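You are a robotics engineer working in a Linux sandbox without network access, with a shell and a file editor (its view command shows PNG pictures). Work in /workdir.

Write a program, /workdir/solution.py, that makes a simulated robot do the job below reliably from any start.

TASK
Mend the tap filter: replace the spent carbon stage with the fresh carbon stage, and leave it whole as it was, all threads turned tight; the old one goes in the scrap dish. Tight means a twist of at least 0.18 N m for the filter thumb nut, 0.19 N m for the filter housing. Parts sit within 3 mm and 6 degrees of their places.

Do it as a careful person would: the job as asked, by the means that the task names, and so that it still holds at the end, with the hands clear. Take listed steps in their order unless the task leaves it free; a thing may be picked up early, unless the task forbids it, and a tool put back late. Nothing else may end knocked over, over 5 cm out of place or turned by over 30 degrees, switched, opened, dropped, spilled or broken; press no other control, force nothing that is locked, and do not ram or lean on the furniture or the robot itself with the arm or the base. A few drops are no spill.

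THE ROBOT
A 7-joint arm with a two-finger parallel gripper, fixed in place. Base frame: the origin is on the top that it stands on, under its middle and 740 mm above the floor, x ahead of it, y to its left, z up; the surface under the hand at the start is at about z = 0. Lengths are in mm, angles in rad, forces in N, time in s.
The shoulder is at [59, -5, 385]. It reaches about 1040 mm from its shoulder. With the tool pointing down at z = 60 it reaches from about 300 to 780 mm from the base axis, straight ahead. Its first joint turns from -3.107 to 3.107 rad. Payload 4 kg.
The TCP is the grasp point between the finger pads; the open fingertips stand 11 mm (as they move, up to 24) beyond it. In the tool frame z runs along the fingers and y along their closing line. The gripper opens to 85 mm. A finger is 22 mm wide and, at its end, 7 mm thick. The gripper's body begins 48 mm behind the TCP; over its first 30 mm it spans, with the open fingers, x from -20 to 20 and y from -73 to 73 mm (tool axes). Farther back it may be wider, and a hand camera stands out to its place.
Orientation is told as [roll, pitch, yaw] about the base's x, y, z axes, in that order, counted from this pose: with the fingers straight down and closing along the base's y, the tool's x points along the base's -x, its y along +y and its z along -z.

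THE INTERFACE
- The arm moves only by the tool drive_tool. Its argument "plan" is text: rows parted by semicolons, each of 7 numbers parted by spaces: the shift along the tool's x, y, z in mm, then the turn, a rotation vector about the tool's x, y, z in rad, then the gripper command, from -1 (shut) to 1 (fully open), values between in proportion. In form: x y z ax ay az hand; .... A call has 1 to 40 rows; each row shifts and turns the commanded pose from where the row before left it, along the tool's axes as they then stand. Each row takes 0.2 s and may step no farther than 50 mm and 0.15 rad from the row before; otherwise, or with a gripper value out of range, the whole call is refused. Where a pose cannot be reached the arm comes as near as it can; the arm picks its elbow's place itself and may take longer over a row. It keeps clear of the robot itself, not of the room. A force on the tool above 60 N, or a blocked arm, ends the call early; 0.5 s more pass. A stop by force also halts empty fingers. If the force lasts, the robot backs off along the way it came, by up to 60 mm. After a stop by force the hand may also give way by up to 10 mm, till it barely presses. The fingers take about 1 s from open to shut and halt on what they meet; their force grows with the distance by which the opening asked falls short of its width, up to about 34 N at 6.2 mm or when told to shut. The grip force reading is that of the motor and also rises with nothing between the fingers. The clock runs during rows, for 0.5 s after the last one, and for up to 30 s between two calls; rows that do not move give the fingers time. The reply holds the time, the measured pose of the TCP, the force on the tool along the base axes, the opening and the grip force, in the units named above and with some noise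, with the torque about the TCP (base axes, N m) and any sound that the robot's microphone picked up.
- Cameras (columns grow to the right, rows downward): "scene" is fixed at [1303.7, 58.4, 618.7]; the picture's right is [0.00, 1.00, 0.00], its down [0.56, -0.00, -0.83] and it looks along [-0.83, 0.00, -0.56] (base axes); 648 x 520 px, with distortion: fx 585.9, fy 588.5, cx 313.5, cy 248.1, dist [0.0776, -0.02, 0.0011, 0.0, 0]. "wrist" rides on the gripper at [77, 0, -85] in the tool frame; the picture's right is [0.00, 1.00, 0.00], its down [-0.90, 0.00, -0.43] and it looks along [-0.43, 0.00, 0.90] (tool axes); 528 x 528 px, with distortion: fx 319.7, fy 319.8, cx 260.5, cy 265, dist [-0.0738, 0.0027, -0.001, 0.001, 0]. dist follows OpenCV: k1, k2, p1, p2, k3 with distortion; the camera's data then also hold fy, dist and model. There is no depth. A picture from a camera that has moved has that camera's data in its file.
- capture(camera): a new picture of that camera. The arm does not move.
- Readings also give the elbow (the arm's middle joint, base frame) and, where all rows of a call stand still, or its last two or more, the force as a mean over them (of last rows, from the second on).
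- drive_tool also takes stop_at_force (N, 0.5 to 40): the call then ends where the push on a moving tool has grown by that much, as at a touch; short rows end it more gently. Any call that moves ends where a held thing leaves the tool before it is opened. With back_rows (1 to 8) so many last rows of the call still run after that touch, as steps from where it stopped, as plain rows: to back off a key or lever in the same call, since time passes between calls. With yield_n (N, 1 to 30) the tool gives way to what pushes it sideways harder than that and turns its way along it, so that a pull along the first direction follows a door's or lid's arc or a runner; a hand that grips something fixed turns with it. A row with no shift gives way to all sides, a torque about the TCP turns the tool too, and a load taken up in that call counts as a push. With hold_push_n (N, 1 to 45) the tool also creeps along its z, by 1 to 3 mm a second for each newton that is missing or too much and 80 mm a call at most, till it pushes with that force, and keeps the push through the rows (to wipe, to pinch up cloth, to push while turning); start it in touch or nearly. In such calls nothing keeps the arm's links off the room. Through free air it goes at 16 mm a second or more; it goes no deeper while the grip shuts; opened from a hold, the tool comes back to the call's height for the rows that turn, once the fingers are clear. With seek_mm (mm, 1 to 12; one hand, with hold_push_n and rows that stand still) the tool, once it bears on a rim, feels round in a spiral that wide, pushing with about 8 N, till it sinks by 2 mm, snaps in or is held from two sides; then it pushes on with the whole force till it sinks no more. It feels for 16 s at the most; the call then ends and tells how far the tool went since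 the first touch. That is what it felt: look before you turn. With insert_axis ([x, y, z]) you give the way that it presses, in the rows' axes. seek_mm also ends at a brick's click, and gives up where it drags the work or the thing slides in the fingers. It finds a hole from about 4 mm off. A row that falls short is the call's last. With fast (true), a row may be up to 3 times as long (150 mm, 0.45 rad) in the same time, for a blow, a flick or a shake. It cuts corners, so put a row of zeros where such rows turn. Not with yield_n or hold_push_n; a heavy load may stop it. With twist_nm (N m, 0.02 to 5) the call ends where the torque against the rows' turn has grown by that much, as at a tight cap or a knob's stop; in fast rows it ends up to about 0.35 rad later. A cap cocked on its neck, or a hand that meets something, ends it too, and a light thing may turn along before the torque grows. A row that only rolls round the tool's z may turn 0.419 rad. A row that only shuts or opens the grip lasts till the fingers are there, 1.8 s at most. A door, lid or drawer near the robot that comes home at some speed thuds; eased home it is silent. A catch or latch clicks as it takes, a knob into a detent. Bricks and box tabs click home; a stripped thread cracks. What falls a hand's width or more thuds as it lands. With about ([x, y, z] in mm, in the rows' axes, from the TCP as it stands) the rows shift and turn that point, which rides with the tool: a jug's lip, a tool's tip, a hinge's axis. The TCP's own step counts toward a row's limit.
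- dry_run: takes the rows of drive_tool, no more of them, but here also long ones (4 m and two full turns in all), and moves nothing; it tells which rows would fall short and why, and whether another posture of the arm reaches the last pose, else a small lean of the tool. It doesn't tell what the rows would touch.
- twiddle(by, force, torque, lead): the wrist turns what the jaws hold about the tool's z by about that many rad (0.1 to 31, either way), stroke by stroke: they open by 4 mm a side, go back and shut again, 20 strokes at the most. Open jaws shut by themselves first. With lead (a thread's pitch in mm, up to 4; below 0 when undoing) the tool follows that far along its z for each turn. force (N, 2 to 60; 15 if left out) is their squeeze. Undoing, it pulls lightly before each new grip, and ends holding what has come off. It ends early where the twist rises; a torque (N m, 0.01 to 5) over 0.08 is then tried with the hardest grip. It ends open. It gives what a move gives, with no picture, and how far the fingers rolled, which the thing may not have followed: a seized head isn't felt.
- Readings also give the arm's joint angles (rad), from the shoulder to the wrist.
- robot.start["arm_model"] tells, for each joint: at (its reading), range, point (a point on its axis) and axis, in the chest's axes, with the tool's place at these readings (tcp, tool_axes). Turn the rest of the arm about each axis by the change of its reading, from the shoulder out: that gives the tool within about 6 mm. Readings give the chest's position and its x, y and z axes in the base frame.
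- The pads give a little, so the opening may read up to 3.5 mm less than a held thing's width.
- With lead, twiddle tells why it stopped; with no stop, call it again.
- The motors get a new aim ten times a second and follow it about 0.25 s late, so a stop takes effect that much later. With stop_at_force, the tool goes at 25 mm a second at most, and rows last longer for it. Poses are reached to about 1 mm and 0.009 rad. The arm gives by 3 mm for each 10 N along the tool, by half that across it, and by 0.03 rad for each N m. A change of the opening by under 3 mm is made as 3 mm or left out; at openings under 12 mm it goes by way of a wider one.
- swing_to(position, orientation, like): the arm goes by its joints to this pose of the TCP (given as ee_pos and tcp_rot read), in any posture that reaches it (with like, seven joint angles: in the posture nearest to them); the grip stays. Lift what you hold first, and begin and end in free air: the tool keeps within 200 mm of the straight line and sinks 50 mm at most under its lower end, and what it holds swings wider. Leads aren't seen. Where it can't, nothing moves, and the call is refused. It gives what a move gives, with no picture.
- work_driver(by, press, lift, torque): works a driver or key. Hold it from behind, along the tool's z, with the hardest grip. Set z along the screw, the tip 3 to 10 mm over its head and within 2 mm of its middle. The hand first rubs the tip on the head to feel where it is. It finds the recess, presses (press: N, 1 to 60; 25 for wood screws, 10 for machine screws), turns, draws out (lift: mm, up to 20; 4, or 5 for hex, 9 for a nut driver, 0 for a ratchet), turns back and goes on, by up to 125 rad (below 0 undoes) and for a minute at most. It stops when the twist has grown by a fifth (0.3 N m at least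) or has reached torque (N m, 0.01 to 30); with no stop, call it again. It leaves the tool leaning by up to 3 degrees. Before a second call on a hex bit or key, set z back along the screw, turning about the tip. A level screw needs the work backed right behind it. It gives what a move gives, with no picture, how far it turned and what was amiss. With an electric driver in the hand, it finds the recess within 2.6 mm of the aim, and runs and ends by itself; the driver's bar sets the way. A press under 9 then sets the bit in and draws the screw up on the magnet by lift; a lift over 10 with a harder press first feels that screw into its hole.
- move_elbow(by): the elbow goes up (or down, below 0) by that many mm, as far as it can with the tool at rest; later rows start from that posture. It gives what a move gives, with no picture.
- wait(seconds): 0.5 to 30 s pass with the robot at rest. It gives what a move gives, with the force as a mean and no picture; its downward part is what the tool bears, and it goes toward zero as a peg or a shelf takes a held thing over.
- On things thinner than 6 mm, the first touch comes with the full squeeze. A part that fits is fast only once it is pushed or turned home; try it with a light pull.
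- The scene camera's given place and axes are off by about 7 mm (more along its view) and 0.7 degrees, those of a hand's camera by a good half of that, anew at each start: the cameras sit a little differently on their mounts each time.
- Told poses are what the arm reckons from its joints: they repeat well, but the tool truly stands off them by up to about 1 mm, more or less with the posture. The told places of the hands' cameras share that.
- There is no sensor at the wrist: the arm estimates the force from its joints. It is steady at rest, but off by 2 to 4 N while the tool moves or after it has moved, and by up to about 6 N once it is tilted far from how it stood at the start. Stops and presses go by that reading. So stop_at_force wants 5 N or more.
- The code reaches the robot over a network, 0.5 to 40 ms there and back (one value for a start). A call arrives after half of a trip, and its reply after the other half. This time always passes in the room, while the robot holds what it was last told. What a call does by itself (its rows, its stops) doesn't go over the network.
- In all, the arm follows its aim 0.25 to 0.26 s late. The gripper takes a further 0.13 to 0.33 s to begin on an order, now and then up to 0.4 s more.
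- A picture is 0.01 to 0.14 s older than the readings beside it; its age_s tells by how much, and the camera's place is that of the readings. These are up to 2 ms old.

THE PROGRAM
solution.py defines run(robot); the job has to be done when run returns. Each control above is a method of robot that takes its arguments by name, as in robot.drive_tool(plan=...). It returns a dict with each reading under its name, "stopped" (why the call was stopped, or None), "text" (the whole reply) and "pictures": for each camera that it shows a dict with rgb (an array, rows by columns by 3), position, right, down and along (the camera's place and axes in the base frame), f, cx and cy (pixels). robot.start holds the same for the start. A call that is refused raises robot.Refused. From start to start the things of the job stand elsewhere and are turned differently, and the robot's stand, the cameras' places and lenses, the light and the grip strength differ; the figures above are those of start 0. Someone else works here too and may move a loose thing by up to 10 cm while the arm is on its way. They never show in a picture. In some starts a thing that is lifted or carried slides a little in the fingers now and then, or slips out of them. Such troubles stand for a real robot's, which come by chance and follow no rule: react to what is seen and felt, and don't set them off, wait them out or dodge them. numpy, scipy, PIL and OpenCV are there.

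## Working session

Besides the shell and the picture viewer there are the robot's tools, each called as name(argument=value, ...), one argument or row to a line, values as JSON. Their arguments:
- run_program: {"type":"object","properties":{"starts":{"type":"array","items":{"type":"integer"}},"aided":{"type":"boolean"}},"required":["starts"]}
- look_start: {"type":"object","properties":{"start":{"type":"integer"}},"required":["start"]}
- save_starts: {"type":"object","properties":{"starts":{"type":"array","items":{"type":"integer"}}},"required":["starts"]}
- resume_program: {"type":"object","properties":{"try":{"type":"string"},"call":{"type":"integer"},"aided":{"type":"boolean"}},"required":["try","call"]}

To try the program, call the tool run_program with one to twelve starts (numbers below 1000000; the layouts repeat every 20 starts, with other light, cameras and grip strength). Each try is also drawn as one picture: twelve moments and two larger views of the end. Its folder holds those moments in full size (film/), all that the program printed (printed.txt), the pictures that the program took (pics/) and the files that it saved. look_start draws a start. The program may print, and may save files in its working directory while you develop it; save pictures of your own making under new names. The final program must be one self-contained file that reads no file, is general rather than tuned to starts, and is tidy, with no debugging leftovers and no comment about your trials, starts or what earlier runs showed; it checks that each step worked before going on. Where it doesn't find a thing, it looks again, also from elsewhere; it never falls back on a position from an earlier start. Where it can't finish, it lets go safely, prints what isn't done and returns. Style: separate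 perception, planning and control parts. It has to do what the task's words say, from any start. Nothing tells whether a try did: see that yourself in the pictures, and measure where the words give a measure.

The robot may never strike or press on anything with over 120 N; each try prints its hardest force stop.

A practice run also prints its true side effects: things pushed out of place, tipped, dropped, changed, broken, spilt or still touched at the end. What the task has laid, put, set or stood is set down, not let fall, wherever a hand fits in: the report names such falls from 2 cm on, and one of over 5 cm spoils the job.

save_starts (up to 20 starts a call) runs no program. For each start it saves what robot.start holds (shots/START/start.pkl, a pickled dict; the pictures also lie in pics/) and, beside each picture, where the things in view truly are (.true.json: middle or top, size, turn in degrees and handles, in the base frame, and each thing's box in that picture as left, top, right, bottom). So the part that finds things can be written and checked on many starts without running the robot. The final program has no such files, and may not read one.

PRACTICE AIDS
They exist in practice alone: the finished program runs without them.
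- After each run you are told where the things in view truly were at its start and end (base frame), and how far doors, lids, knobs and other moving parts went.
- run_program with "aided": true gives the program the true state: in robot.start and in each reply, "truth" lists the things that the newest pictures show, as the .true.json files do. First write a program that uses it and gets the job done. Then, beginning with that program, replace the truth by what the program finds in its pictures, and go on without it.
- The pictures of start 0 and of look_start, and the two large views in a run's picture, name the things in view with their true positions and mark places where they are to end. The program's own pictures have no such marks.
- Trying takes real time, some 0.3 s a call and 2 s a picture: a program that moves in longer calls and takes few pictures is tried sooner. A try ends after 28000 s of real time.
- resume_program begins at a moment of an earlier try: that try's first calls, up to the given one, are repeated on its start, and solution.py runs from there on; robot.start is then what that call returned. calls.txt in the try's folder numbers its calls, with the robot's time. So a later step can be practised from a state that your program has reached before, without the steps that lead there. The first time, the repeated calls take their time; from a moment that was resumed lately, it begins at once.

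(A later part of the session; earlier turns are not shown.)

```bash
cd /workdir; sed -n 420,900p solution.py
```

```text
        return moved, None if mount_spread is None else mount + change[6:]

    def misses(values, marks):
        moved, fitted = unpack(values)
        return np.concatenate([((view.project(moved.to_world(points), fitted) - goals) * normals).sum(1)
                               for view, points, normals, goals in marks])

    values, support = np.zeros(len(free)), 0.0
    for reach in reaches:
        moved, fitted = unpack(values)
        marks, strengths = [], []
        for view in views:
            points, normals = outline(view, shape, moved, others)
            if len(points):
                pixels = view.project(moved.to_world(points), fitted)
                offsets, strength = find_edges(view, pixels, normals, reach)
                marks.append((view, points, normals, pixels + offsets[:, None] * normals))
                strengths.append(strength)
        if sum(map(len, strengths)) < 15:
            return Fit(pose, 0.0, mount)
        strength = np.concatenate(strengths)
        weight = strength ** 2 / (strength ** 2 + EDGE_STRENGTH ** 2)

        def residuals(trial):
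            miss = misses(trial, marks) / (0.3 * reach)
            return np.concatenate([np.sqrt(weight * np.log1p(miss ** 2)) * np.sign(miss), trial])

        values = least_squares(residuals, values, max_nfev=15).x
        support = float(np.mean((np.abs(misses(values, marks)) < 1.0) & (strength > EDGE_STRENGTH / 2)))
    moved, fitted = unpack(values)
    return Fit(moved, support, mount if fitted is None else fitted)


CELL = 4.0
GRID_X, GRID_Y = np.meshgrid(np.arange(-500, 960, CELL), np.arange(-900, 900, CELL), indexing="ij")
GRID_RANGE = np.hypot(GRID_X - SHOULDER[0], GRID_Y)
WORK_ZONE = (GRID_RANGE > 170) & (GRID_RANGE < 900)


def cell_place(index, z=0.0):
    return np.array([GRID_X[tuple(index)], GRID_Y[tuple(index)], z])


def cell_of(points):
    index = np.rint((np.asarray(points)[..., :2] - (GRID_X[0, 0], GRID_Y[0, 0])) / CELL).astype(int)
    index = np.clip(index, 0, np.array(GRID_X.shape) - 1)
    return index[..., 0], index[..., 1]


def distance_from(place):
    return np.hypot(GRID_X - place[0], GRID_Y - place[1])


def blur(grid, width):
    return cv2.GaussianBlur(grid.astype(np.float32), (0, 0), width / CELL)


def from_above(view, z, *colours):
    """Maps of the level z: which cells the view shows, and which of them in each colour."""
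    points = np.dstack([GRID_X, GRID_Y, np.full(GRID_X.shape, z)])
    shown = WORK_ZONE.copy()
    shown[shown] = view.shows(points[shown])
    maps = [shown]
    for colour in colours:
        maps.append(shown.copy())
        maps[-1][shown] = view.sees(colour, points[shown])
    return maps


def colour_share(view, colour, points, unseen=0.0):
    points = points[view.shows(points)]
    return float(view.sees(colour, points).mean()) if len(points) >= 6 else unseen


def likeness(view, part, fit):
    """How well both the outline and the colour agree with the part, from 0 to 1."""
    if part is HOUSING and fit.pose.tilt > 2.8:     # on its head, it hides its colour
        return 0.9 * fit.support
    patch = fit.pose.to_world(circle(*part.patch, 24))
    return fit.support * min(1.0, colour_share(view, part.colour, patch, unseen=0.45) / 0.7)


def on_wood(view, place, radius):
    """Whether bare table surrounds the place, as it doesn't with a drawing on the leaflet."""
    around = np.vstack([circle(radius + extra, 0, 36) for extra in (20, 35, 50)])
    return colour_share(view, WOOD, around + at_height(place, 0)) > 0.3


def in_teal(view, place):
    """Whether the dish's colour surrounds the place."""
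    return colour_share(view, TEAL, at_height(place, 0) + circle(38, 15, 36)) > 0.4


def shows_dish(view, dish, hidden_by):
    """Whether the dish still covers the table where it was."""
    ring = dish.to_world(circle(42, 15, 60))
    ring = ring[~behind(ring, view.camera().origin, hidden_by)]
    return colour_share(view, TEAL, ring) > 0.5 and colour_share(view, WOOD, ring) < 0.12


def colour_spots(view, part, z, count=4):
    """The places on the level z where the part's colour gathers in a spot of about its size."""
    _, coloured = from_above(view, z, part.colour)
    size = min(part.shape.radius, 26)
    contrast = blur(coloured, 0.6 * size) - blur(coloured, 1.5 * size)
    peaks = np.argwhere((contrast == ndimage.maximum_filter(contrast, 7)) & (contrast > 0.15))
    peaks = sorted(peaks, key=lambda index: -contrast[tuple(index)])
    places = [cell_place(index, z) for index in peaks]
    return [place for place in places if on_wood(view, place, part.shape.radius) or in_teal(view, place)][:count]


def fit_standing(view, part, pose, others=(), reaches=(8, 4, 2.5, 1.5, 1.5)):
    """Fit a part that keeps its height and its tilt; a lying one may also have turned."""
    spread = [5, 5, 0, 0, 0, 0.3 if pose.tilt > 0.3 else 0]
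    return fit_shape([view], part.shape, pose, spread, others=others, reaches=reaches)


def fit_fallen(views, part, pose, others=()):
    """Fit a part from a rough guess. With views from several sides its height and tilt are fitted, too."""
    shift, tilt = 0.55 * part.shape.radius, 0.3 if len(views) > 1 else 0
    widest = 1.1 * shift * views[0].scale_at(pose.origin)
    reaches = [max(share * widest, 2.0) for share in (1, 0.6, 0.3, 0.15)] + [1.5]
    return fit_shape(views, part.shape, pose, [shift, shift, shift if tilt else 0, tilt, tilt, 0.3],
                     others=others, reaches=reaches)


def tumbled_guesses(views, part, near):
    """Poses at all tilts, about the point near that place around which all the views show the part's colour."""
    across, upward = np.arange(-48, 49, CELL), np.arange(-30, 140, CELL)
    grid = np.stack(np.meshgrid(across, across, upward, indexing="ij"), -1) + at_height(near, 0)
    agreed = np.all([view.sees(part.colour, grid) for view in views], axis=0).astype(float)
    inner, outer = (ndimage.gaussian_filter(agreed, share * part.shape.radius / CELL, mode="constant")
                    for share in (0.7, 1.4))
    middle = grid[np.unravel_index(np.argmax(inner - outer), agreed.shape)]
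    axes = unit(np.vstack([UP, circle(1, 1, 6), circle(1, 0, 10), circle(1, -1, 6), -UP]))
    return [Frame.along(middle - part.shape.height / 2 * axis, axis) for axis in axes]


def trued(part, pose, floor):
    """The fitted pose, with what is nearly upright, level or on the floor level made exactly so."""
    middle, axis = part.middle(pose), pose.axis
    if part.shape is STAGE and axis[2] < 0:     # a stage is alike at both ends
        axis = -axis
    if abs(axis[2]) > 0.995:
        axis = np.sign(axis[2]) * UP
    elif abs(axis[2]) < 0.1:
        axis = unit(at_height(axis, 0))
    pose = Frame.along(middle - part.shape.height / 2 * axis, axis)
    gap = part.lowest(pose) - floor
    return pose.shifted(-gap * UP) if gap < 6 else pose


def sightings(view, part, may_lie=True):
    """Poses on the table in which the view may show the part, the likeliest first: (likeness, pose)."""
    fits = [fit_standing(view, part, Frame.along(at_height(place, 0)), reaches=(8, 4, 2, 1.5))
            for place in colour_spots(view, part, part.patch[1])]
    if may_lie:
        for place in colour_spots(view, part, part.shape.radius, 3):
            if part is HOUSING:
                guesses = [Frame.along(place - 101 * axis, axis) for axis in circle(1, 0, 16)]
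                guesses.append(Frame.along(at_height(place, part.shape.height), -UP))
            else:
                guesses = [Frame.along(place - part.shape.height / 2 * axis, axis) for axis in circle(1, 0, 10)]
            fits += [fit_fallen([view], part, guess) for guess in guesses]
    return sorted(((likeness(view, part, fit), fit.pose) for fit in fits), key=lambda item: -item[0])


def fit_foot(view, foot, others, reaches=(6, 3, 2, 1.5)):
    return fit_shape([view], FOOT, foot, [5, 5, 0, 0, 0, 0], others=others, reaches=reaches)


def find_foot(view, foot):
    """The best fit of the foot within a hand's width of where it was."""
    shifts = [(x, y, 0) for x in range(-120, 121, 20) for y in range(-120, 121, 20) if math.hypot(x, y) < 125]
    fits = [fit_foot(view, foot.shifted(shift), [(CORE, foot.shifted(shift))], (14, 7, 3, 1.5)) for shift in shifts]
    return max(fits, key=lambda fit: fit.support)


def find_dish(views):
    """The dish's frame, x along its long side, or None."""
    shown, teal, wood = np.sum([from_above(view, DISH_RIM - 5, TEAL, WOOD) for view in views], axis=0)
    evidence = ((teal - wood) / np.maximum(shown, 1)).astype(np.float32)
    x, y = np.mgrid[-22:23, -22:23] * CELL
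    best_score, best = 0.35, None
    for angle in np.arange(0, math.pi, math.radians(5)):
        along, across = x * math.cos(angle) + y * math.sin(angle), y * math.cos(angle) - x * math.sin(angle)
        inside = (np.abs(along) < DISH_HALF_SIZE[0]) & (np.abs(across) < DISH_HALF_SIZE[1])
        score = cv2.filter2D(evidence, -1, inside.astype(np.float32) / inside.sum())
        index = np.unravel_index(score.argmax(), score.shape)
        if score[index] > best_score and on_wood(views[-1], cell_place(index), max(DISH_HALF_SIZE) + 10):
            best_score, best = score[index], Frame(cell_place(index), turn(angle * UP))
    return best


def find_spout(views, centre):
    """The foot's frame, turned so that its pipes lie on what stands out from the wood in the views."""
    pipes = np.vstack([dots_along(SPOUT, 4), dots_along(INLET, 3)])
    feet = [Frame(centre, turn(angle * UP)) for angle in np.arange(0, math.tau, math.radians(2))]
    points = np.array([foot.to_world(pipes) for foot in feet])
    total, count = np.zeros(points.shape[:2]), np.zeros(points.shape[:2])
    for view in views:
        grain = view.colour - cv2.medianBlur(view.colour, 5)
        grain = np.linalg.norm(view.colour - cv2.GaussianBlur(view.colour, (0, 0), 6) + grain, axis=-1)
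        grain = cv2.GaussianBlur(np.minimum(grain, 0.2), (0, 0), 1.5)
        grain -= cv2.GaussianBlur(grain, (0, 0), 10)
        pixels = view.project(points).astype(np.float32)
        shown = view.shows(points)
        total += cv2.remap(grain, pixels[..., 0], pixels[..., 1], cv2.INTER_LINEAR) * shown
        count += shown
    return feet[int(np.argmax((total / np.maximum(count, 1)).mean(axis=1)))]


def calibrate(views, pose):
    """Fit the closed filter and the hand camera's mounting error to views from all sides."""
    return fit_shape(views, CLOSED_FILTER.shape, pose, [5, 5, 0, 0, 0, 0],
                     mount_spread=[3, 3, 4, 0.008, 0.008, 0], reaches=(14, 10, 6, 4, 2.5, 1.5, 1.5))


def fit_on_axis(view, part, pose, others):
    """Fit the height of a part whose axis is known, as that of one on its thread is."""
    return fit_shape([view], part.shape, pose, [0, 1, 3, 0, 0, 0], axes=view.tool.axes, others=others,
                     reaches=(8, 4, 2.5, 1.5, 1.5))


def fit_held(view, part, hold):
    """The pose of a gripped part in the tool's frame; hold is where it sat before.

    A shift toward the camera hardly shows, so the simplest change that fits is preferred:
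    none, a downward slide, or a slide with a twist.
    """
    def best(guesses, spread, axes, reaches):
        return max((fit_shape([view], part.shape, view.tool.carry(guess), spread, axes=axes, reaches=reaches)
                    for guess in guesses), key=lambda fit: fit.support)

    down = view.tool.axes.T @ -UP
    kept = best([hold], [0.4, 0.4, 0.4, 0, 0, 0], np.eye(3), (2.5, 1.5, 1.5))
    slid = best([hold.shifted(slide * down) for slide in (-4, 0, 4, 8, 12, 16)], [0.4, 0.4, 3, 0, 0, 0], np.eye(3),
                (5, 2.5, 1.5, 1.5))
    fit = slid if slid.support > kept.support + 0.07 else Fit(view.tool.carry(hold), kept.support, kept.mount)
    if fit.support < 0.65:
        guesses = [hold.turned([0, pitch, 0], 13 * UP).shifted(slide * down)
                   for pitch in np.arange(-1, 1.01, 0.1) for slide in (0, 6, 12)]
        guesses += [hold.shifted([aside, 0, 0] + slide * down) for aside in (-4, 4) for slide in (0, 5, 11)]
        twisted = best(guesses, [2.5, 0.5, 2.5, 0, 0.05, 0], view.tool.axes, (8, 4, 2.5, 1.5))
        fit = twisted if twisted.support > fit.support + 0.1 else fit
    return Fit(view.tool.relate(fit.pose), fit.support, fit.mount)


# ----------------------------------------------------------------------------
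# Planning
# ----------------------------------------------------------------------------

ROLL_LIMIT, WRIST_JOINT_LIMIT = 2.2, 2.75
LEAN_LIMIT = 1.08
OVER_ROD = ROD_TOP + 20
CROSSING_LEVEL = 144    # the empty hand passes over even the tallest loose thing
CARRYING_LEVEL = 42     # loads go low where they can


def bearing(place):
    return math.atan2(place[1] - SHOULDER[1], place[0] - SHOULDER[0])


def tool_pose(place, roll, lean=(0.0, 0.0, 0.0)):
    """The tool pointing down, but for the lean. At roll 0 the wrist joint is in the middle of its range."""
    yaw = roll + bearing(place) - math.pi
    return Frame(np.array(place, float), turn(lean) @ turn(yaw * UP) @ POINTING_DOWN)


def lean_of(tool):
    return Rotation.from_matrix(turn_between(-UP, tool.axis)).as_rotvec()


def roll_of(tool):
    x = turn(-lean_of(tool)) @ tool.axes[:, 0]
    return wrap(math.atan2(x[1], x[0]) - bearing(tool.origin))


def in_reach(tool):
    wrist = tool.origin - WRIST_BEHIND_TCP * tool.axis
    return WRIST_REACH[0] < np.linalg.norm(wrist - SHOULDER) < WRIST_REACH[1] and apart(wrist, SHOULDER) > 190


def forearm_direction(tool):
    """Where the forearm points when the elbow stands straight up."""
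    to_wrist = tool.origin - WRIST_BEHIND_TCP * tool.axis - SHOULDER
    span = np.linalg.norm(to_wrist)
    dip = math.acos((span ** 2 + FOREARM ** 2 - UPPER_ARM ** 2) / (2 * span * FOREARM))
    return turn(dip * unit(np.cross(UP, to_wrist))) @ unit(to_wrist)


def outward_lean(place):
    """The axis about which a tool at that place turns to point away from the robot."""
    return np.cross(heading(bearing(place)), UP)


def brought_in_reach(tool):
    """The same place, with the tool leaning outward or inward as far as that takes."""
    angles = sorted(0.02 * np.arange(-25, 40), key=abs)
    leaning = (tool.turned(angle * outward_lean(tool.origin), tool.origin) for angle in angles)
    return next((pose for pose in leaning if in_reach(pose)), tool)


def path_between(start, goal, step, turn_step=0.12):
    """Poses from start to goal, on an arc round the robot, so that the wrist never rolls through its end stop."""
    ends = np.array([[apart(tool.origin, SHOULDER), bearing(tool.origin), tool.origin[2], roll_of(tool), *lean_of(tool)]
                     for tool in (start, goal)])
    outward, around, upward, roll, *lean = ends[1] - ends[0]
    length = math.hypot(outward, around * ends[:, 0].max(), upward)
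    sweep = abs(roll + around) + np.linalg.norm(lean)
    count = max(1, math.ceil(length / step), math.ceil(sweep / turn_step))
    return [tool_pose(at_height(SHOULDER + row[0] * heading(row[1]), row[2]), row[3], row[4:])
            for row in np.linspace(*ends, count + 1)[1:]]


@lru_cache(maxsize=None)
def hand_points(gap):
    """Points on the surface of the hand, in the tool's frame."""
    points = []
    for low, high in (PALM_BOX, *WRIST_BOXES, *finger_boxes(gap)):
        ticks = [np.linspace(a, b, math.ceil((b - a) / (12 if b - a < 200 else 30)) + 1) for a, b in zip(low, high)]
        box = np.stack(np.meshgrid(*ticks), -1).reshape(-1, 3)
        points.append(box[(np.isclose(box, low) | np.isclose(box, high)).any(axis=1)])
    return np.vstack(points)


def columns_along(points, radius):
    """Upright columns (x, y, radius, top) that cover a tube through the points."""
    return [(x, y, radius, z + radius) for x, y, z in points]


class Bench:
    """What is known of the table and of where the things are."""

    def __init__(self):
        self.foot = None
        self.dish = None
        self.poses = {}
        self.seen = np.zeros(GRID_X.shape, bool)
        self.wood = np.zeros(GRID_X.shape, bool)
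        self.table = np.zeros(GRID_X.shape, bool)
        self.terrain = np.zeros(GRID_X.shape)

    def seated(self, part):
        return Frame.along(at_height(self.foot.origin, part.seat))

    def on_rod(self, part):
        pose = self.poses.get(part)
        return pose is not None and pose.tilt < 0.1 and apart(pose.origin, self.foot.origin) < 10

    def move_foot(self, centre):
        shift = at_height(centre, 0) - self.foot.origin
        for part in [part for part in self.poses if self.on_rod(part)]:
            self.poses[part] = self.poses[part].shifted(shift)
        self.foot = self.foot.shifted(shift)

    def resting_places(self, part):
        """Poses, other than on the table, that a dropped part may take: on the rod, or hooked over the stack."""
        below = [pose.origin[2] + other.shape.height for other, pose in self.poses.items()
                 if self.on_rod(other) and other is not part]
        level = part.seat if part is HOUSING else max(below, default=MINERAL_TOP)
        rises = np.linspace(0, part.thread.rise(part.thread.turn), 4) if part.thread else [0.0]
        poses = [Frame.along(at_height(self.foot.origin, level + rise)) for rise in rises]
        if part is HOUSING:
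            poses += [Frame.along(at_height(self.foot.origin, 83), axis) for axis in circle(0.44, 0.9, 16)]
        return poses

    def has_room(self, part, pose):
        """Whether the part could rest so without cutting into the filter or another part."""
        if any(np.linalg.norm(pose.origin - other.origin) < 9 for other in self.resting_places(part)):
            return True
        taken = [(self.foot.origin, 30)]
        taken += [(other.middle(at), other.shape.radius) for other, at in self.poses.items() if other is not part]
        return all(apart(part.middle(pose), place) > radius + 6 for place, radius in taken)

    def neighbour(self, part):
        """The part on the table that is nearest to this one; None if none is near."""
        place = self.poses[part].origin
        near = {other: apart(other.middle(pose), place) for other, pose in self.poses.items()
                if other is not part and not self.on_rod(other) and not self.is_in_dish(pose)}
        return min((other for other in near if near[other] < 170), key=near.get, default=None)

    def is_in_dish(self, pose):
        return self.dish is not None and all(np.abs(self.dish.to_local(pose.origin)[:2]) < DISH_HALF_SIZE)

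    def is_on_table(self, place):
        return ndimage.binary_fill_holes(self.table)[cell_of(place)]

    def bodies(self, without=None):
        """The shapes that can hide something from a camera, each with its pose."""
        return [(CORE, self.foot)] + [(part.shape, pose) for part, pose in self.poses.items() if part is not without]

    def columns(self, without=None):
        """The things as upright columns: rows of x, y, radius, top."""
        x, y, _ = self.foot.origin
        columns = [(x, y, 64, 23), (x, y, 36, 32), (x, y, 24, MINERAL_TOP), (x, y, 5, ROD_TOP)]
        for pipe in (SPOUT, INLET):
            columns += columns_along(self.foot.to_world(dots_along(pipe, 9)), 6)
        if self.dish is not None:
            a, b = np.array(DISH_HALF_SIZE) - 5
            rim = [(a, b), (-a, b), (-a, -b), (a, -b), (a, b)]
            columns += columns_along(self.dish.to_world(dots_along([(*c, DISH_RIM - 5) for c in rim], 9)), 5)
        for part, pose in self.poses.items():
            if part is not without:
                radius, height = part.shape.radius, part.shape.height
                if pose.tilt < 0.2:
                    columns.append((*pose.origin[:2], radius, pose.origin[2] + height))
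                else:
                    columns += columns_along(dots_along(pose.to_world([0 * UP, height * UP]), 15), radius)
        return np.array(columns)

    def distance_to_things(self, without=None):
        distance = np.full(GRID_X.shape, np.inf)
        for x, y, radius, _ in self.columns(without):
            distance = np.minimum(distance, distance_from((x, y)) - radius)
        return distance

    def distance_to_edge(self):
        return CELL * ndimage.distance_transform_edt(self.table & WORK_ZONE)

    def map_table(self, views):
        """Extend the map of bare table. All else counts as a steep slope, like the leaflet's face."""
        for view in views:
            seen, wood = from_above(view, 0, WOOD)
            self.seen |= seen
            self.wood |= wood
        level = (blur(self.wood, 6) > 0.5) | (self.distance_to_things() < 15)
        if self.dish is not None:
            level |= distance_from(self.dish.origin) < 70
        regions, _ = ndimage.label(ndimage.binary_closing(level, iterations=3))
        self.table |= regions == regions[cell_of(self.foot.origin)]
        self.terrain = np.minimum(1.7 * CELL * ndimage.distance_transform_edt(~self.table), 270)


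class Obstacles:
    """Tells how near the hand comes to the things on the bench."""

    def __init__(self, bench, without=None):
        self.columns = bench.columns(without)
        self.terrain = bench.terrain

    def _aside(self, points):
        return np.hypot(points[:, :1] - self.columns[:, 0], points[:, 1:2] - self.columns[:, 1]) - self.columns[:, 2]

    def risk(self, points, floor):
        """Infinite if the points touch something or reach the floor level; else the smaller the better."""
        if points[:, 2].min() < floor + 1:
            return math.inf
        gaps = np.maximum(self._aside(points), points[:, 2:] - self.columns[:, 3]).min(axis=0)
        ground = self.terrain[cell_of(points)]
        slope_gap = np.min(0.5 * (points[:, 2] - ground), where=ground > 0, initial=100.0)
        if gaps.min() < 1:
            return math.inf
        return float(np.exp(-gaps / 10).sum() + 3 * math.exp(-slope_gap / 15))

    def rise_to_clear(self, points, level):
        """How far the points have to rise to be above the level and to pass over everything with room to spare."""
        tops = np.where(self._aside(points) < 22, self.columns[:, 3], 0).max(axis=1)
        tops = np.maximum(tops, self.terrain[cell_of(points)]) + 19
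        return float((np.maximum(tops, level) - points[:, 2]).max())


def plan_crossing(obstacles, start, goal, points, loaded):
    """The way across from above the start to above the goal, for a hand and load that fill these points."""
    step, level = (15, CARRYING_LEVEL) if loaded else (30, CROSSING_LEVEL)
    track = [start, *path_between(start, goal, step)]
    heights = np.array([tool.origin[2] for tool in track])
    rises = np.array([obstacles.rise_to_clear(tool.to_world(points), level) for tool in track])
    direct = [0, -1] if loaded else slice(None)
    rises[direct] = np.maximum(rises[direct], 0)
    along = step * np.arange(len(track))
    smoothed = np.max(heights + rises - 1.4 * np.abs(along[:, None] - along), axis=1)
    return [brought_in_reach(Frame(at_height(tool.origin, z), tool.axes)) for tool, z in zip(track, smoothed)]


def pose_cost(obstacles, tool, gap, floor, roll):
    """How poor a pose is for the hand; roll is the wrist roll that is preferred."""
    lean, wrist_roll = np.linalg.norm(lean_of(tool)), roll_of(tool)
    if lean > LEAN_LIMIT or abs(wrist_roll) > ROLL_LIMIT or not in_reach(tool):
        return math.inf
    if lean > 0.3:
```

```bash
cd /workdir; sed -n 900,1330p solution.py
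```

```text
    if lean > 0.3:
        # A lean to the side rolls the wrist, too, and one past the line of the forearm would flip it.
        ahead, aside, _ = forearm_direction(tool) @ tool_pose(tool.origin, 0.0, lean_of(tool)).axes
        wrist_roll += math.atan2(aside, ahead)
        if ahead < 0.12 or abs(wrist_roll) > WRIST_JOINT_LIMIT:
            return math.inf
    inward = max(0.0, -tool.axis @ heading(bearing(tool.origin)))
    return (obstacles.risk(tool.to_world(hand_points(round(gap))), floor)
            + 0.15 * (wrist_roll - roll) ** 2 + lean + 6 * inward ** 2)


def best_of(options):
    """The option with the least cost, which is its first item; None if all are impossible."""
    best = min(options, key=lambda option: option[0], default=(math.inf,))
    return best if math.isfinite(best[0]) else None


def grip_pose(pose, grip, closing, pitch):
    """The tool's pose on a part: the fingers close along that line and stand at that pitch to the part's axis."""
    z = turn(pitch * closing) @ -pose.axis
    return Frame(pose.to_world(grip.height * UP) - grip.depth * z, np.column_stack([np.cross(closing, z), closing, z]))


def plan_grip(bench, part, roll):
    """(tool pose, grip) for taking the part as nearly end-on as can be, such that it can be put down again."""
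    obstacles, pose = Obstacles(bench, without=part), bench.poses[part]
    level_line = unit(np.cross(UP, pose.axis) + 1e-6 * pose.axes[:, 0])
    closings = [turn(angle * pose.axis) @ level_line for angle in np.arange(0, math.tau, math.tau / 24)]
    pitches = [0] if bench.on_rod(part) else [0, *np.outer((12, 25, 38, 45, 60, 90, 115, 135, 142), (1, -1)).flat, 180]
    floor, options = part.lowest(pose), []
    for (rank, grip), pitch in product(enumerate(part.grips(pose)), np.radians(pitches)):
        tools = [grip_pose(pose, grip, closing, pitch) for closing in closings if abs(closing[2]) < 0.52]
        best = best_of((pose_cost(obstacles, tool, grip.opening, floor, roll) + 3 * abs(tool.axes[2, 1]), tool)
                       for tool in tools)
        if best and not part.shape.contains(pose.relate(best[1]).to_world(hand_points(round(grip.opening))), 4).any():
            last_resort = pitch > 3     # gripped from behind, it can be moved but not turned over
            options.append((best[0] + 8 * abs(pitch) + 0.5 * rank + 50 * last_resort, best[1], grip))
    for _, tool, grip in sorted(options, key=lambda option: option[0]):
        if pose.tilt < 0.1 or any(ways_to_put_aside(bench, part, tool.relate(pose), grip.release_gap, roll)):
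            return tool, grip
    return None


def resting(part, place, axes):
    """The pose in which the part, so turned, touches the level of the place with its lowest point."""
    pose = Frame(np.zeros(3), axes)
    return pose.shifted(np.asarray(place) - at_height(part.middle(pose), part.lowest(pose)))


def plan_set_down(bench, part, hold, place, gap, roll, slants=(0.0,)):
    """(cost, pose) in which the hand can set the held part on the place, upright or at one of these slants."""
    obstacles, options = Obstacles(bench, without=part), []
    easing = math.copysign(1.0, apart(place, SHOULDER) - 450) * outward_lean(place)
    for angle in np.arange(0, math.tau, math.tau / 24):
        upright = turn(angle * UP)
        lean = lean_of(Frame(np.zeros(3), upright @ hold.axes.T))
        for slant in slants:
            way = -unit(lean) if np.linalg.norm(lean) > 0.6 else easing
            pose = resting(part, place, turn(slant * way) @ upright)
            options.append((pose_cost(obstacles, pose.carry(hold.inverse()), gap, place[2], roll) + 6 * slant, pose))
    return best_of(options)


def plan_lay_down(bench, part, hold, place, gap):
    """(cost, pose) in which the hand can lay the held part down; crosswise, it is the easiest to stand up."""
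    obstacles, options = Obstacles(bench, without=part), []
    closing = unit(at_height(hold.axes[1], 0))      # the fingers' closing line in the part's frame; it is kept level
    own_axes = np.column_stack([closing, np.cross(UP, closing), UP])
    for angle, side in product(np.arange(0, math.tau, math.tau / 24), (-1, 1)):
        axis = heading(bearing(place) + angle)
        level = side * np.cross(UP, axis)
        pose = resting(part, place, np.column_stack([level, np.cross(axis, level), axis]) @ own_axes.T)
        cost = pose_cost(obstacles, pose.carry(hold.inverse()), gap, place[2], 0.0)
        options.append((cost + 4 * abs(math.cos(angle)), pose))
    return best_of(options)


def plan_into_dish(bench, part, hold, gap, roll):
    """(cost, pose) in which the hand can set the held part on the dish's floor, near its middle."""
    places = [bench.dish.to_world([x, y, DISH_FLOOR]) for x in (0, -14, 14) for y in (0, -8, 8)]
    plans = [plan_set_down(bench, part, hold, place, gap, roll, (0, 0.1, 0.2, 0.3, 0.45)) for place in places]
    return best_of((cost + 0.05 * apart(pose.origin, bench.dish.origin), pose) for cost, pose in filter(None, plans))


def ways_to_put_aside(bench, part, hold, gap, roll):
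    """Poses for the held part on the bare table, the best first: upright, else lying, else on its head."""
    sideways, on_head = hold.axis[2] > -0.9, hold.axis[2] > 0.95
    places = list(parking_places(bench, part, 480 if sideways else 300))    # a leaning hand needs room
    slants = (0.0,) if part is HOUSING else (0.0, 0.2, 0.45, 0.7)
    plans = chain((plan_set_down(bench, part, hold, place, gap, roll, slants) for place in places),
                  (plan_lay_down(bench, part, hold, place, gap) for place in places if sideways),
                  (plan_set_down(bench, part, hold, place, gap, roll, (math.pi,)) for place in places if on_head))
    return (pose for _, pose in filter(None, plans))


def settled(part, pose):
    """The pose that a part takes when it is let go in this one: from a slant it tips back upright."""
    return pose if pose.tilt > 0.8 else Frame.along(at_height(part.middle(pose), part.lowest(pose)))


def best_places(worth, count, spacing):
    """The cells of the highest worth, one after the other and that far apart."""
    worth = worth.copy()
    for _ in range(count):
        index = np.unravel_index(worth.argmax(), worth.shape)
        if np.isfinite(worth[index]):
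            worth[distance_from(cell_place(index)) < spacing] = -np.inf
            yield cell_place(index)


def parking_places(bench, part, nearest):
    """Places on the bare table, best first: well clear of its edges and of the other things."""
    to_things = bench.distance_to_things(without=part)
    if HOUSING in bench.poses and part is not HOUSING:
        to_things = np.minimum(to_things, distance_from(bench.poses[HOUSING].origin) - 70)
    to_edge = bench.distance_to_edge()
    room = np.minimum(np.minimum(to_edge, to_things + 15), 115 if part is HOUSING else 100)
    worth = (room + 0.15 * np.minimum(to_edge, 250) - 0.12 * distance_from(bench.foot.origin)
             - 0.4 * np.maximum(np.abs(GRID_RANGE - 480) - 120, 0))
    worth[(room < part.shape.radius + 25) | (GRID_RANGE < nearest) | (GRID_RANGE > 680)] = -np.inf
    return best_places(worth, 5, 50)


def standpoint(bench, place):
    """A spot near the place that is in easy reach and well within the table's edges, at which a wall may stand."""
    beyond = ndimage.binary_opening(bench.seen & ~ndimage.binary_fill_holes(bench.table), iterations=4)
    worth = 3 * np.minimum(CELL * ndimage.distance_transform_edt(~beyond), 105) - distance_from(place)
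    worth[(GRID_RANGE < 270) | (GRID_RANGE > 750)] = -np.inf
    return next(best_places(worth, 1, 0))


def vantage_places(bench, near):
    """Places around that one from which to look. They lie well within the table, which may end at a wall."""
    worth = -distance_from(near)
    worth[(worth > -170) | (bench.distance_to_edge() < 115) | (GRID_RANGE < 300) | (GRID_RANGE > 680)] = -np.inf
    return best_places(worth, 3, 200)


# ----------------------------------------------------------------------------
# Control
# ----------------------------------------------------------------------------

class Mishap(Exception):
    """A step did not go as planned."""


class Arm:
    """Moves the tool through given poses and keeps the newest readings."""

    MOST_ROWS = 40
    ROLL_STEP = 0.22    # faster rolls swing the elbow far out
    STIFFNESS = 3.0     # N a millimetre along the tool, at the most

    def __init__(self, robot):
        self.robot = robot
        self.reading = robot.start
        self.aim = self.tool
        self.fingers = 1.0
        self.idle = np.zeros(2)     # what pull and twist read on average in free air

    @property
    def tool(self):
        rotation = Rotation.from_euler("xyz", self.reading["tcp_rot"]).as_matrix()
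        return Frame(np.array(self.reading["ee_pos"], float), rotation @ POINTING_DOWN)

    @property
    def gap(self):
        return self.reading["finger_gap"]

    @property
    def pull(self):
        """Force with which the tool pulls upward."""
        return -self.reading["ft_force"][2] - self.idle[0]

    @property
    def twist(self):
        """Torque on the tool against a clockwise turn."""
        return self.reading["wrist_torque"][2] - self.idle[1]

    def follow(self, poses, **options):
        """Drive through the poses, one row each. True if a stop that was asked for ended the move."""
        for first in range(0, len(poses), self.MOST_ROWS):
            rows = []
            for pose in poses[first:first + self.MOST_ROWS]:
                step = self.aim.relate(pose)
                rows.append((*step.origin, *Rotation.from_matrix(step.axes).as_rotvec(), self.fingers))
                self.aim = pose
            plan = "; ".join(" ".join(f"{value:.4f}" for value in row) for row in rows)
            self.reading = self.robot.drive_tool(plan=plan, **options)
            stopped = self.reading["stopped"]
            if stopped:
                self.aim = self.tool
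                if "asked" in stopped:
                    return True
                raise Mishap(stopped)
        return False

    def move(self, *way, step=35.0):
        """A move through free air. What the arm then reads also tells where its aim truly lies."""
        if abs(self.reading["joint angles"][2]) > 0.8:
            self.reading = self.robot.move_elbow(by=400)
        self.follow([pose for leg in zip([self.aim, *way], way) for pose in path_between(*leg, step)])
        miss = self.aim.relate(self.tool)
        if np.linalg.norm(miss.origin) > 6:
            self.aim = self.tool
            raise Mishap("the arm fell short of its aim")
        self.idle += 0.1 * np.array([self.pull, self.twist])
        self.aim = self.aim.carry(Frame(miss.origin / 3, turn(Rotation.from_matrix(miss.axes).as_rotvec() / 3)))

    def rise_to(self, height, step=15.0):
        self.move(brought_in_reach(self.aim.shifted(max(0.0, height - self.aim.origin[2]) * UP)), step=step)

    def feel(self, goal, step=2.5, force=6.0):
        """Move gently toward the goal. True if the tool touched something on the way."""
        return self.follow(path_between(self.aim, goal, step), stop_at_force=force)

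    def descend(self, goal, step, force):
        """Feel down a way that should be free. The force reading is rough, so only a repeated stop is a touch."""
        stopped_at = math.inf
        while self.feel(goal, step, force):
            if self.tool.origin[2] > stopped_at - 1.5:
                return True
            stopped_at = self.tool.origin[2]
        return False

    def screw(self, angle, rise=0.0, step=ROLL_STEP, about=None, **options):
        """Turn anticlockwise, as seen from above, and rise: along the tool's own axis or that of a frame."""
        pivot, axis = (self.aim.origin, -self.aim.axis) if about is None else (about.origin, about.axis)
        shares = np.linspace(0, 1, max(1, math.ceil(abs(angle) / step)) + 1)[1:]
        return self.follow([self.aim.turned(share * angle * axis, pivot).shifted(share * rise * axis)
                            for share in shares], **options)

    def strain(self, pull):
        """Pull upward with that force, or push if it is below 0. False if what the tool holds gives way."""
        start = self.tool.origin[2]
        for _ in range(6):
            if abs(pull - self.pull) < 1.2:
                break
            self.follow([self.aim.shifted(np.clip((pull - self.pull) / self.STIFFNESS, -2.5, 2.5) * UP)] * 2)
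            if abs(self.tool.origin[2] - start) > 3:
                return False
        return True

    def wind(self, pitch, twist):
        """Screw in, stroke by stroke. Returns the angle turned and whether a resistance ended it; ends open."""
        self.reading = self.robot.twiddle(by=31.0, force=22.0, torque=twist, lead=pitch)
        angle, stopped = self.reading["fingers rolled"], bool(self.reading["stopped"])
        self.aim, self.fingers = self.tool, 2 * self.gap / WIDEST_GAP - 1
        self.unwind()
        return angle, stopped

    def unwind(self):
        """Roll the wrist away from its end stop, near which the tool's pose doesn't tell on which side that is."""
        self.screw(-0.5 * self.reading["joint angles"][6])

    @property
    def is_contorted(self):
        """Whether the wrist has flipped or the elbow has fallen to the side."""
        joints = self.reading["joint angles"]
        return abs(wrap(joints[4])) > 2.2 or abs(joints[2]) > 1.4

    def straighten(self, place):
        """Swing the empty hand to the place, into the arm's usual posture."""
        angles = Rotation.from_matrix(tool_pose(place, 0.0).axes @ POINTING_DOWN).as_euler("xyz")
        self.reading = self.robot.swing_to(position=place.tolist(), orientation=angles.tolist(),
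                                           like=[bearing(place), 0.4, 0.0, 1.4, 0.0, 1.3, 0.0])
        self.aim = self.tool

    def set_fingers(self, gap):
        self.fingers = min(2 * gap / WIDEST_GAP - 1, 1.0)
        self.follow([self.aim])

    def rest(self):
        self.reading = self.robot.wait(seconds=0.5)


class Eyes:
    """Takes pictures and keeps the hand camera's mounting error."""

    def __init__(self, robot, arm):
        self.robot, self.arm = robot, arm
        self.fixture = arm.tool.relate(camera_frame(robot.start["pictures"]["wrist"]))
        self.mount = np.zeros(6)

    def from_hand(self):
        self.arm.rest()
        picture = self.robot.capture(camera="wrist")["pictures"]["wrist"]
        return View(picture, self.arm.tool.carry(self.fixture), self.mount, self.arm.tool, self.arm.gap)

    def from_outside(self):
        return View(self.robot.capture(camera="scene")["pictures"]["scene"])


class Scout:
    """Carries the hand camera about and keeps the bench's record true."""

    LIKELY = 0.35
    SURE = 0.55

    def __init__(self, arm, eyes, bench):
        self.arm, self.eyes, self.bench = arm, eyes, bench

    def travel(self, goal, part=None, hold=None):
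        """Go up, across and down to the goal, clear of everything, also with a part in the hand."""
        if self.bench.foot is None:
            return self.arm.move(goal)
        points, loaded = hand_points(round(self.arm.gap)), part is not None
        if loaded:
            points = np.vstack([points, hold.to_world(part.shape.corners())])
        top, *across = plan_crossing(Obstacles(self.bench, part), self.arm.aim, goal, points, loaded)
        step = 27.0 if loaded else 35.0
        if np.linalg.norm(top.origin - self.arm.aim.origin) > 2:
            self.arm.move(top, step=step)
        if np.linalg.norm(across[-1].origin - goal.origin) > 8:
            self.arm.move(*across, step=step)
            self.arm.move(goal, step=step)
        else:
            self.arm.move(*across[:-1], goal, step=step)

    def look_down_on(self, place, height, roll=None):
        """A view from that height, or from higher up where the ground below isn't known to be free."""
        roll = np.clip(roll_of(self.arm.aim), -2, 2) if roll is None else roll
        goal = brought_in_reach(tool_pose(at_height(place, height), roll))
        if self.bench.foot is not None:
            rise = Obstacles(self.bench).rise_to_clear(goal.to_world(hand_points(WIDEST_GAP)), 0)
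            goal = brought_in_reach(goal.shifted(max(rise, 0) * UP))
        self.travel(goal)
        return self.eyes.from_hand()

    def look_round(self, place, height):
        """Three views of the place from three sides."""
        side = math.copysign(2.0, roll_of(self.arm.aim))
        return [self.look_down_on(place, height, roll) for roll in (side, 0.0, -side)]

    def lookouts(self, near):
        """Ever more views in which to seek something that was last near that place."""
        yield self.look_down_on(near, 310)
        yield self.eyes.from_outside()
        for roll in (2.0, 0.0, -2.0):
            yield self.look_down_on(near, 330, roll)
        for place in vantage_places(self.bench, near):
            yield self.look_down_on(place, 350, 0.0)
            yield self.eyes.from_outside()

    def survey(self):
        """Find the filter, calibrate the hand camera on it, then find the other things."""
        self.bench.foot = None
        self.arm.set_fingers(WIDEST_GAP)
        self.arm.rise_to(345, step=35)
        self.arm.unwind()
        views = self.find_filter()
        self.bench.poses = {part: self.bench.seated(part) for part in (SPENT, SEDIMENT, NUT, HOUSING)}
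        self.bench.map_table(views)
        self.search(FRESH, self.bench.foot.origin, [self.eyes.from_outside(), *views])
        self.search_dish(self.bench.foot.origin, [self.eyes.from_outside(), *views])

    def find_filter(self):
        for view in chain([self.eyes.from_outside()], self.lookouts(self.arm.aim.origin)):
            for score, rough in sightings(view, CLOSED_FILTER, may_lie=False)[:2]:
                views = self.study_filter(rough.origin) if score > 0.3 else None
                if views:
                    return views
        raise Mishap("the filter is nowhere to be seen")

    def study_filter(self, place):
        """Measure the filter and the camera's mounting. Returns the views taken, or None if it isn't there."""
        view = self.look_down_on(place, 330)
        seen = sightings(view, CLOSED_FILTER, may_lie=False)
        if not seen or seen[0][0] < 0.25:
            return None
        high = self.look_round(seen[0][1].origin, 300)
        rough = calibrate(high, seen[0][1])
        if rough.support < 0.6:
            return None
        views = high + self.look_round(rough.pose.origin, 185)
        fit = calibrate(views, rough.pose)
        if fit.support < 0.7:
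            return None
        self.eyes.mount[:] = fit.mount
        self.bench.foot = find_spout(views, fit.pose.origin)
        return views

    def track_foot(self, view, also_hidden_by=()):
        """Correct the foot's place from a close view. False if the view doesn't show it there."""
        fit = fit_foot(view, self.bench.foot, [*self.bench.bodies(), *also_hidden_by])
        if fit.support > 0.4:
            self.bench.move_foot(fit.pose.origin)
        return fit.support > 0.4

    def search_foot(self):
        for view in self.lookouts(self.bench.foot.origin):
            if view.tool is not None:
                fit = find_foot(view, self.bench.foot)
                if fit.support > 0.4:
                    self.bench.move_foot(fit.pose.origin)
                    views = self.look_round(fit.pose.origin, 280)
                    self.bench.foot = find_spout(views, self.bench.foot.origin)
                    self.bench.map_table(views)
                    return
        raise Mishap("the filter's foot is nowhere to be seen")

    def locate(self, part, view):
        """Fit the part about the place where it is thought to rest."""
        pose, others = self.bench.poses[part], self.bench.bodies(without=part)
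        if part.thread is not None and self.bench.on_rod(part):
            return fit_on_axis(view, part, Frame.along(at_height(self.bench.foot.origin, pose.origin[2])), others)
        return fit_standing(view, part, pose, others)

    def track(self, part, view):
        """Correct the part's pose from a close view. False if the view doesn't show it there."""
        if self.bench.on_rod(part) and not self.track_foot(view):
            self.search_foot()
            raise Mishap("the filter has been moved")
        fit = self.locate(part, view)
        found = fit.support > self.SURE or likeness(view, part, fit) > self.LIKELY
        if found:
            self.bench.poses[part] = fit.pose
        return found

    def has_moved(self, part, view):
        """Whether the part has left its place. If other things hide that place, the view doesn't tell."""
        pose, fit = self.bench.poses[part], self.locate(part, view)
        patch = pose.to_world(circle(*part.patch, 12))
        if behind(patch, view.camera().origin, self.bench.bodies(without=part)).mean() > 0.5:
            return False
        return fit.support < 0.35 or apart(fit.pose.origin, pose.origin) > 4

    def candidates(self, part, view):
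        """(likeness, pose) for the places where the part may have come to rest, the likeliest first."""
        found = sightings(view, part)
        for guess in self.bench.resting_places(part):
```

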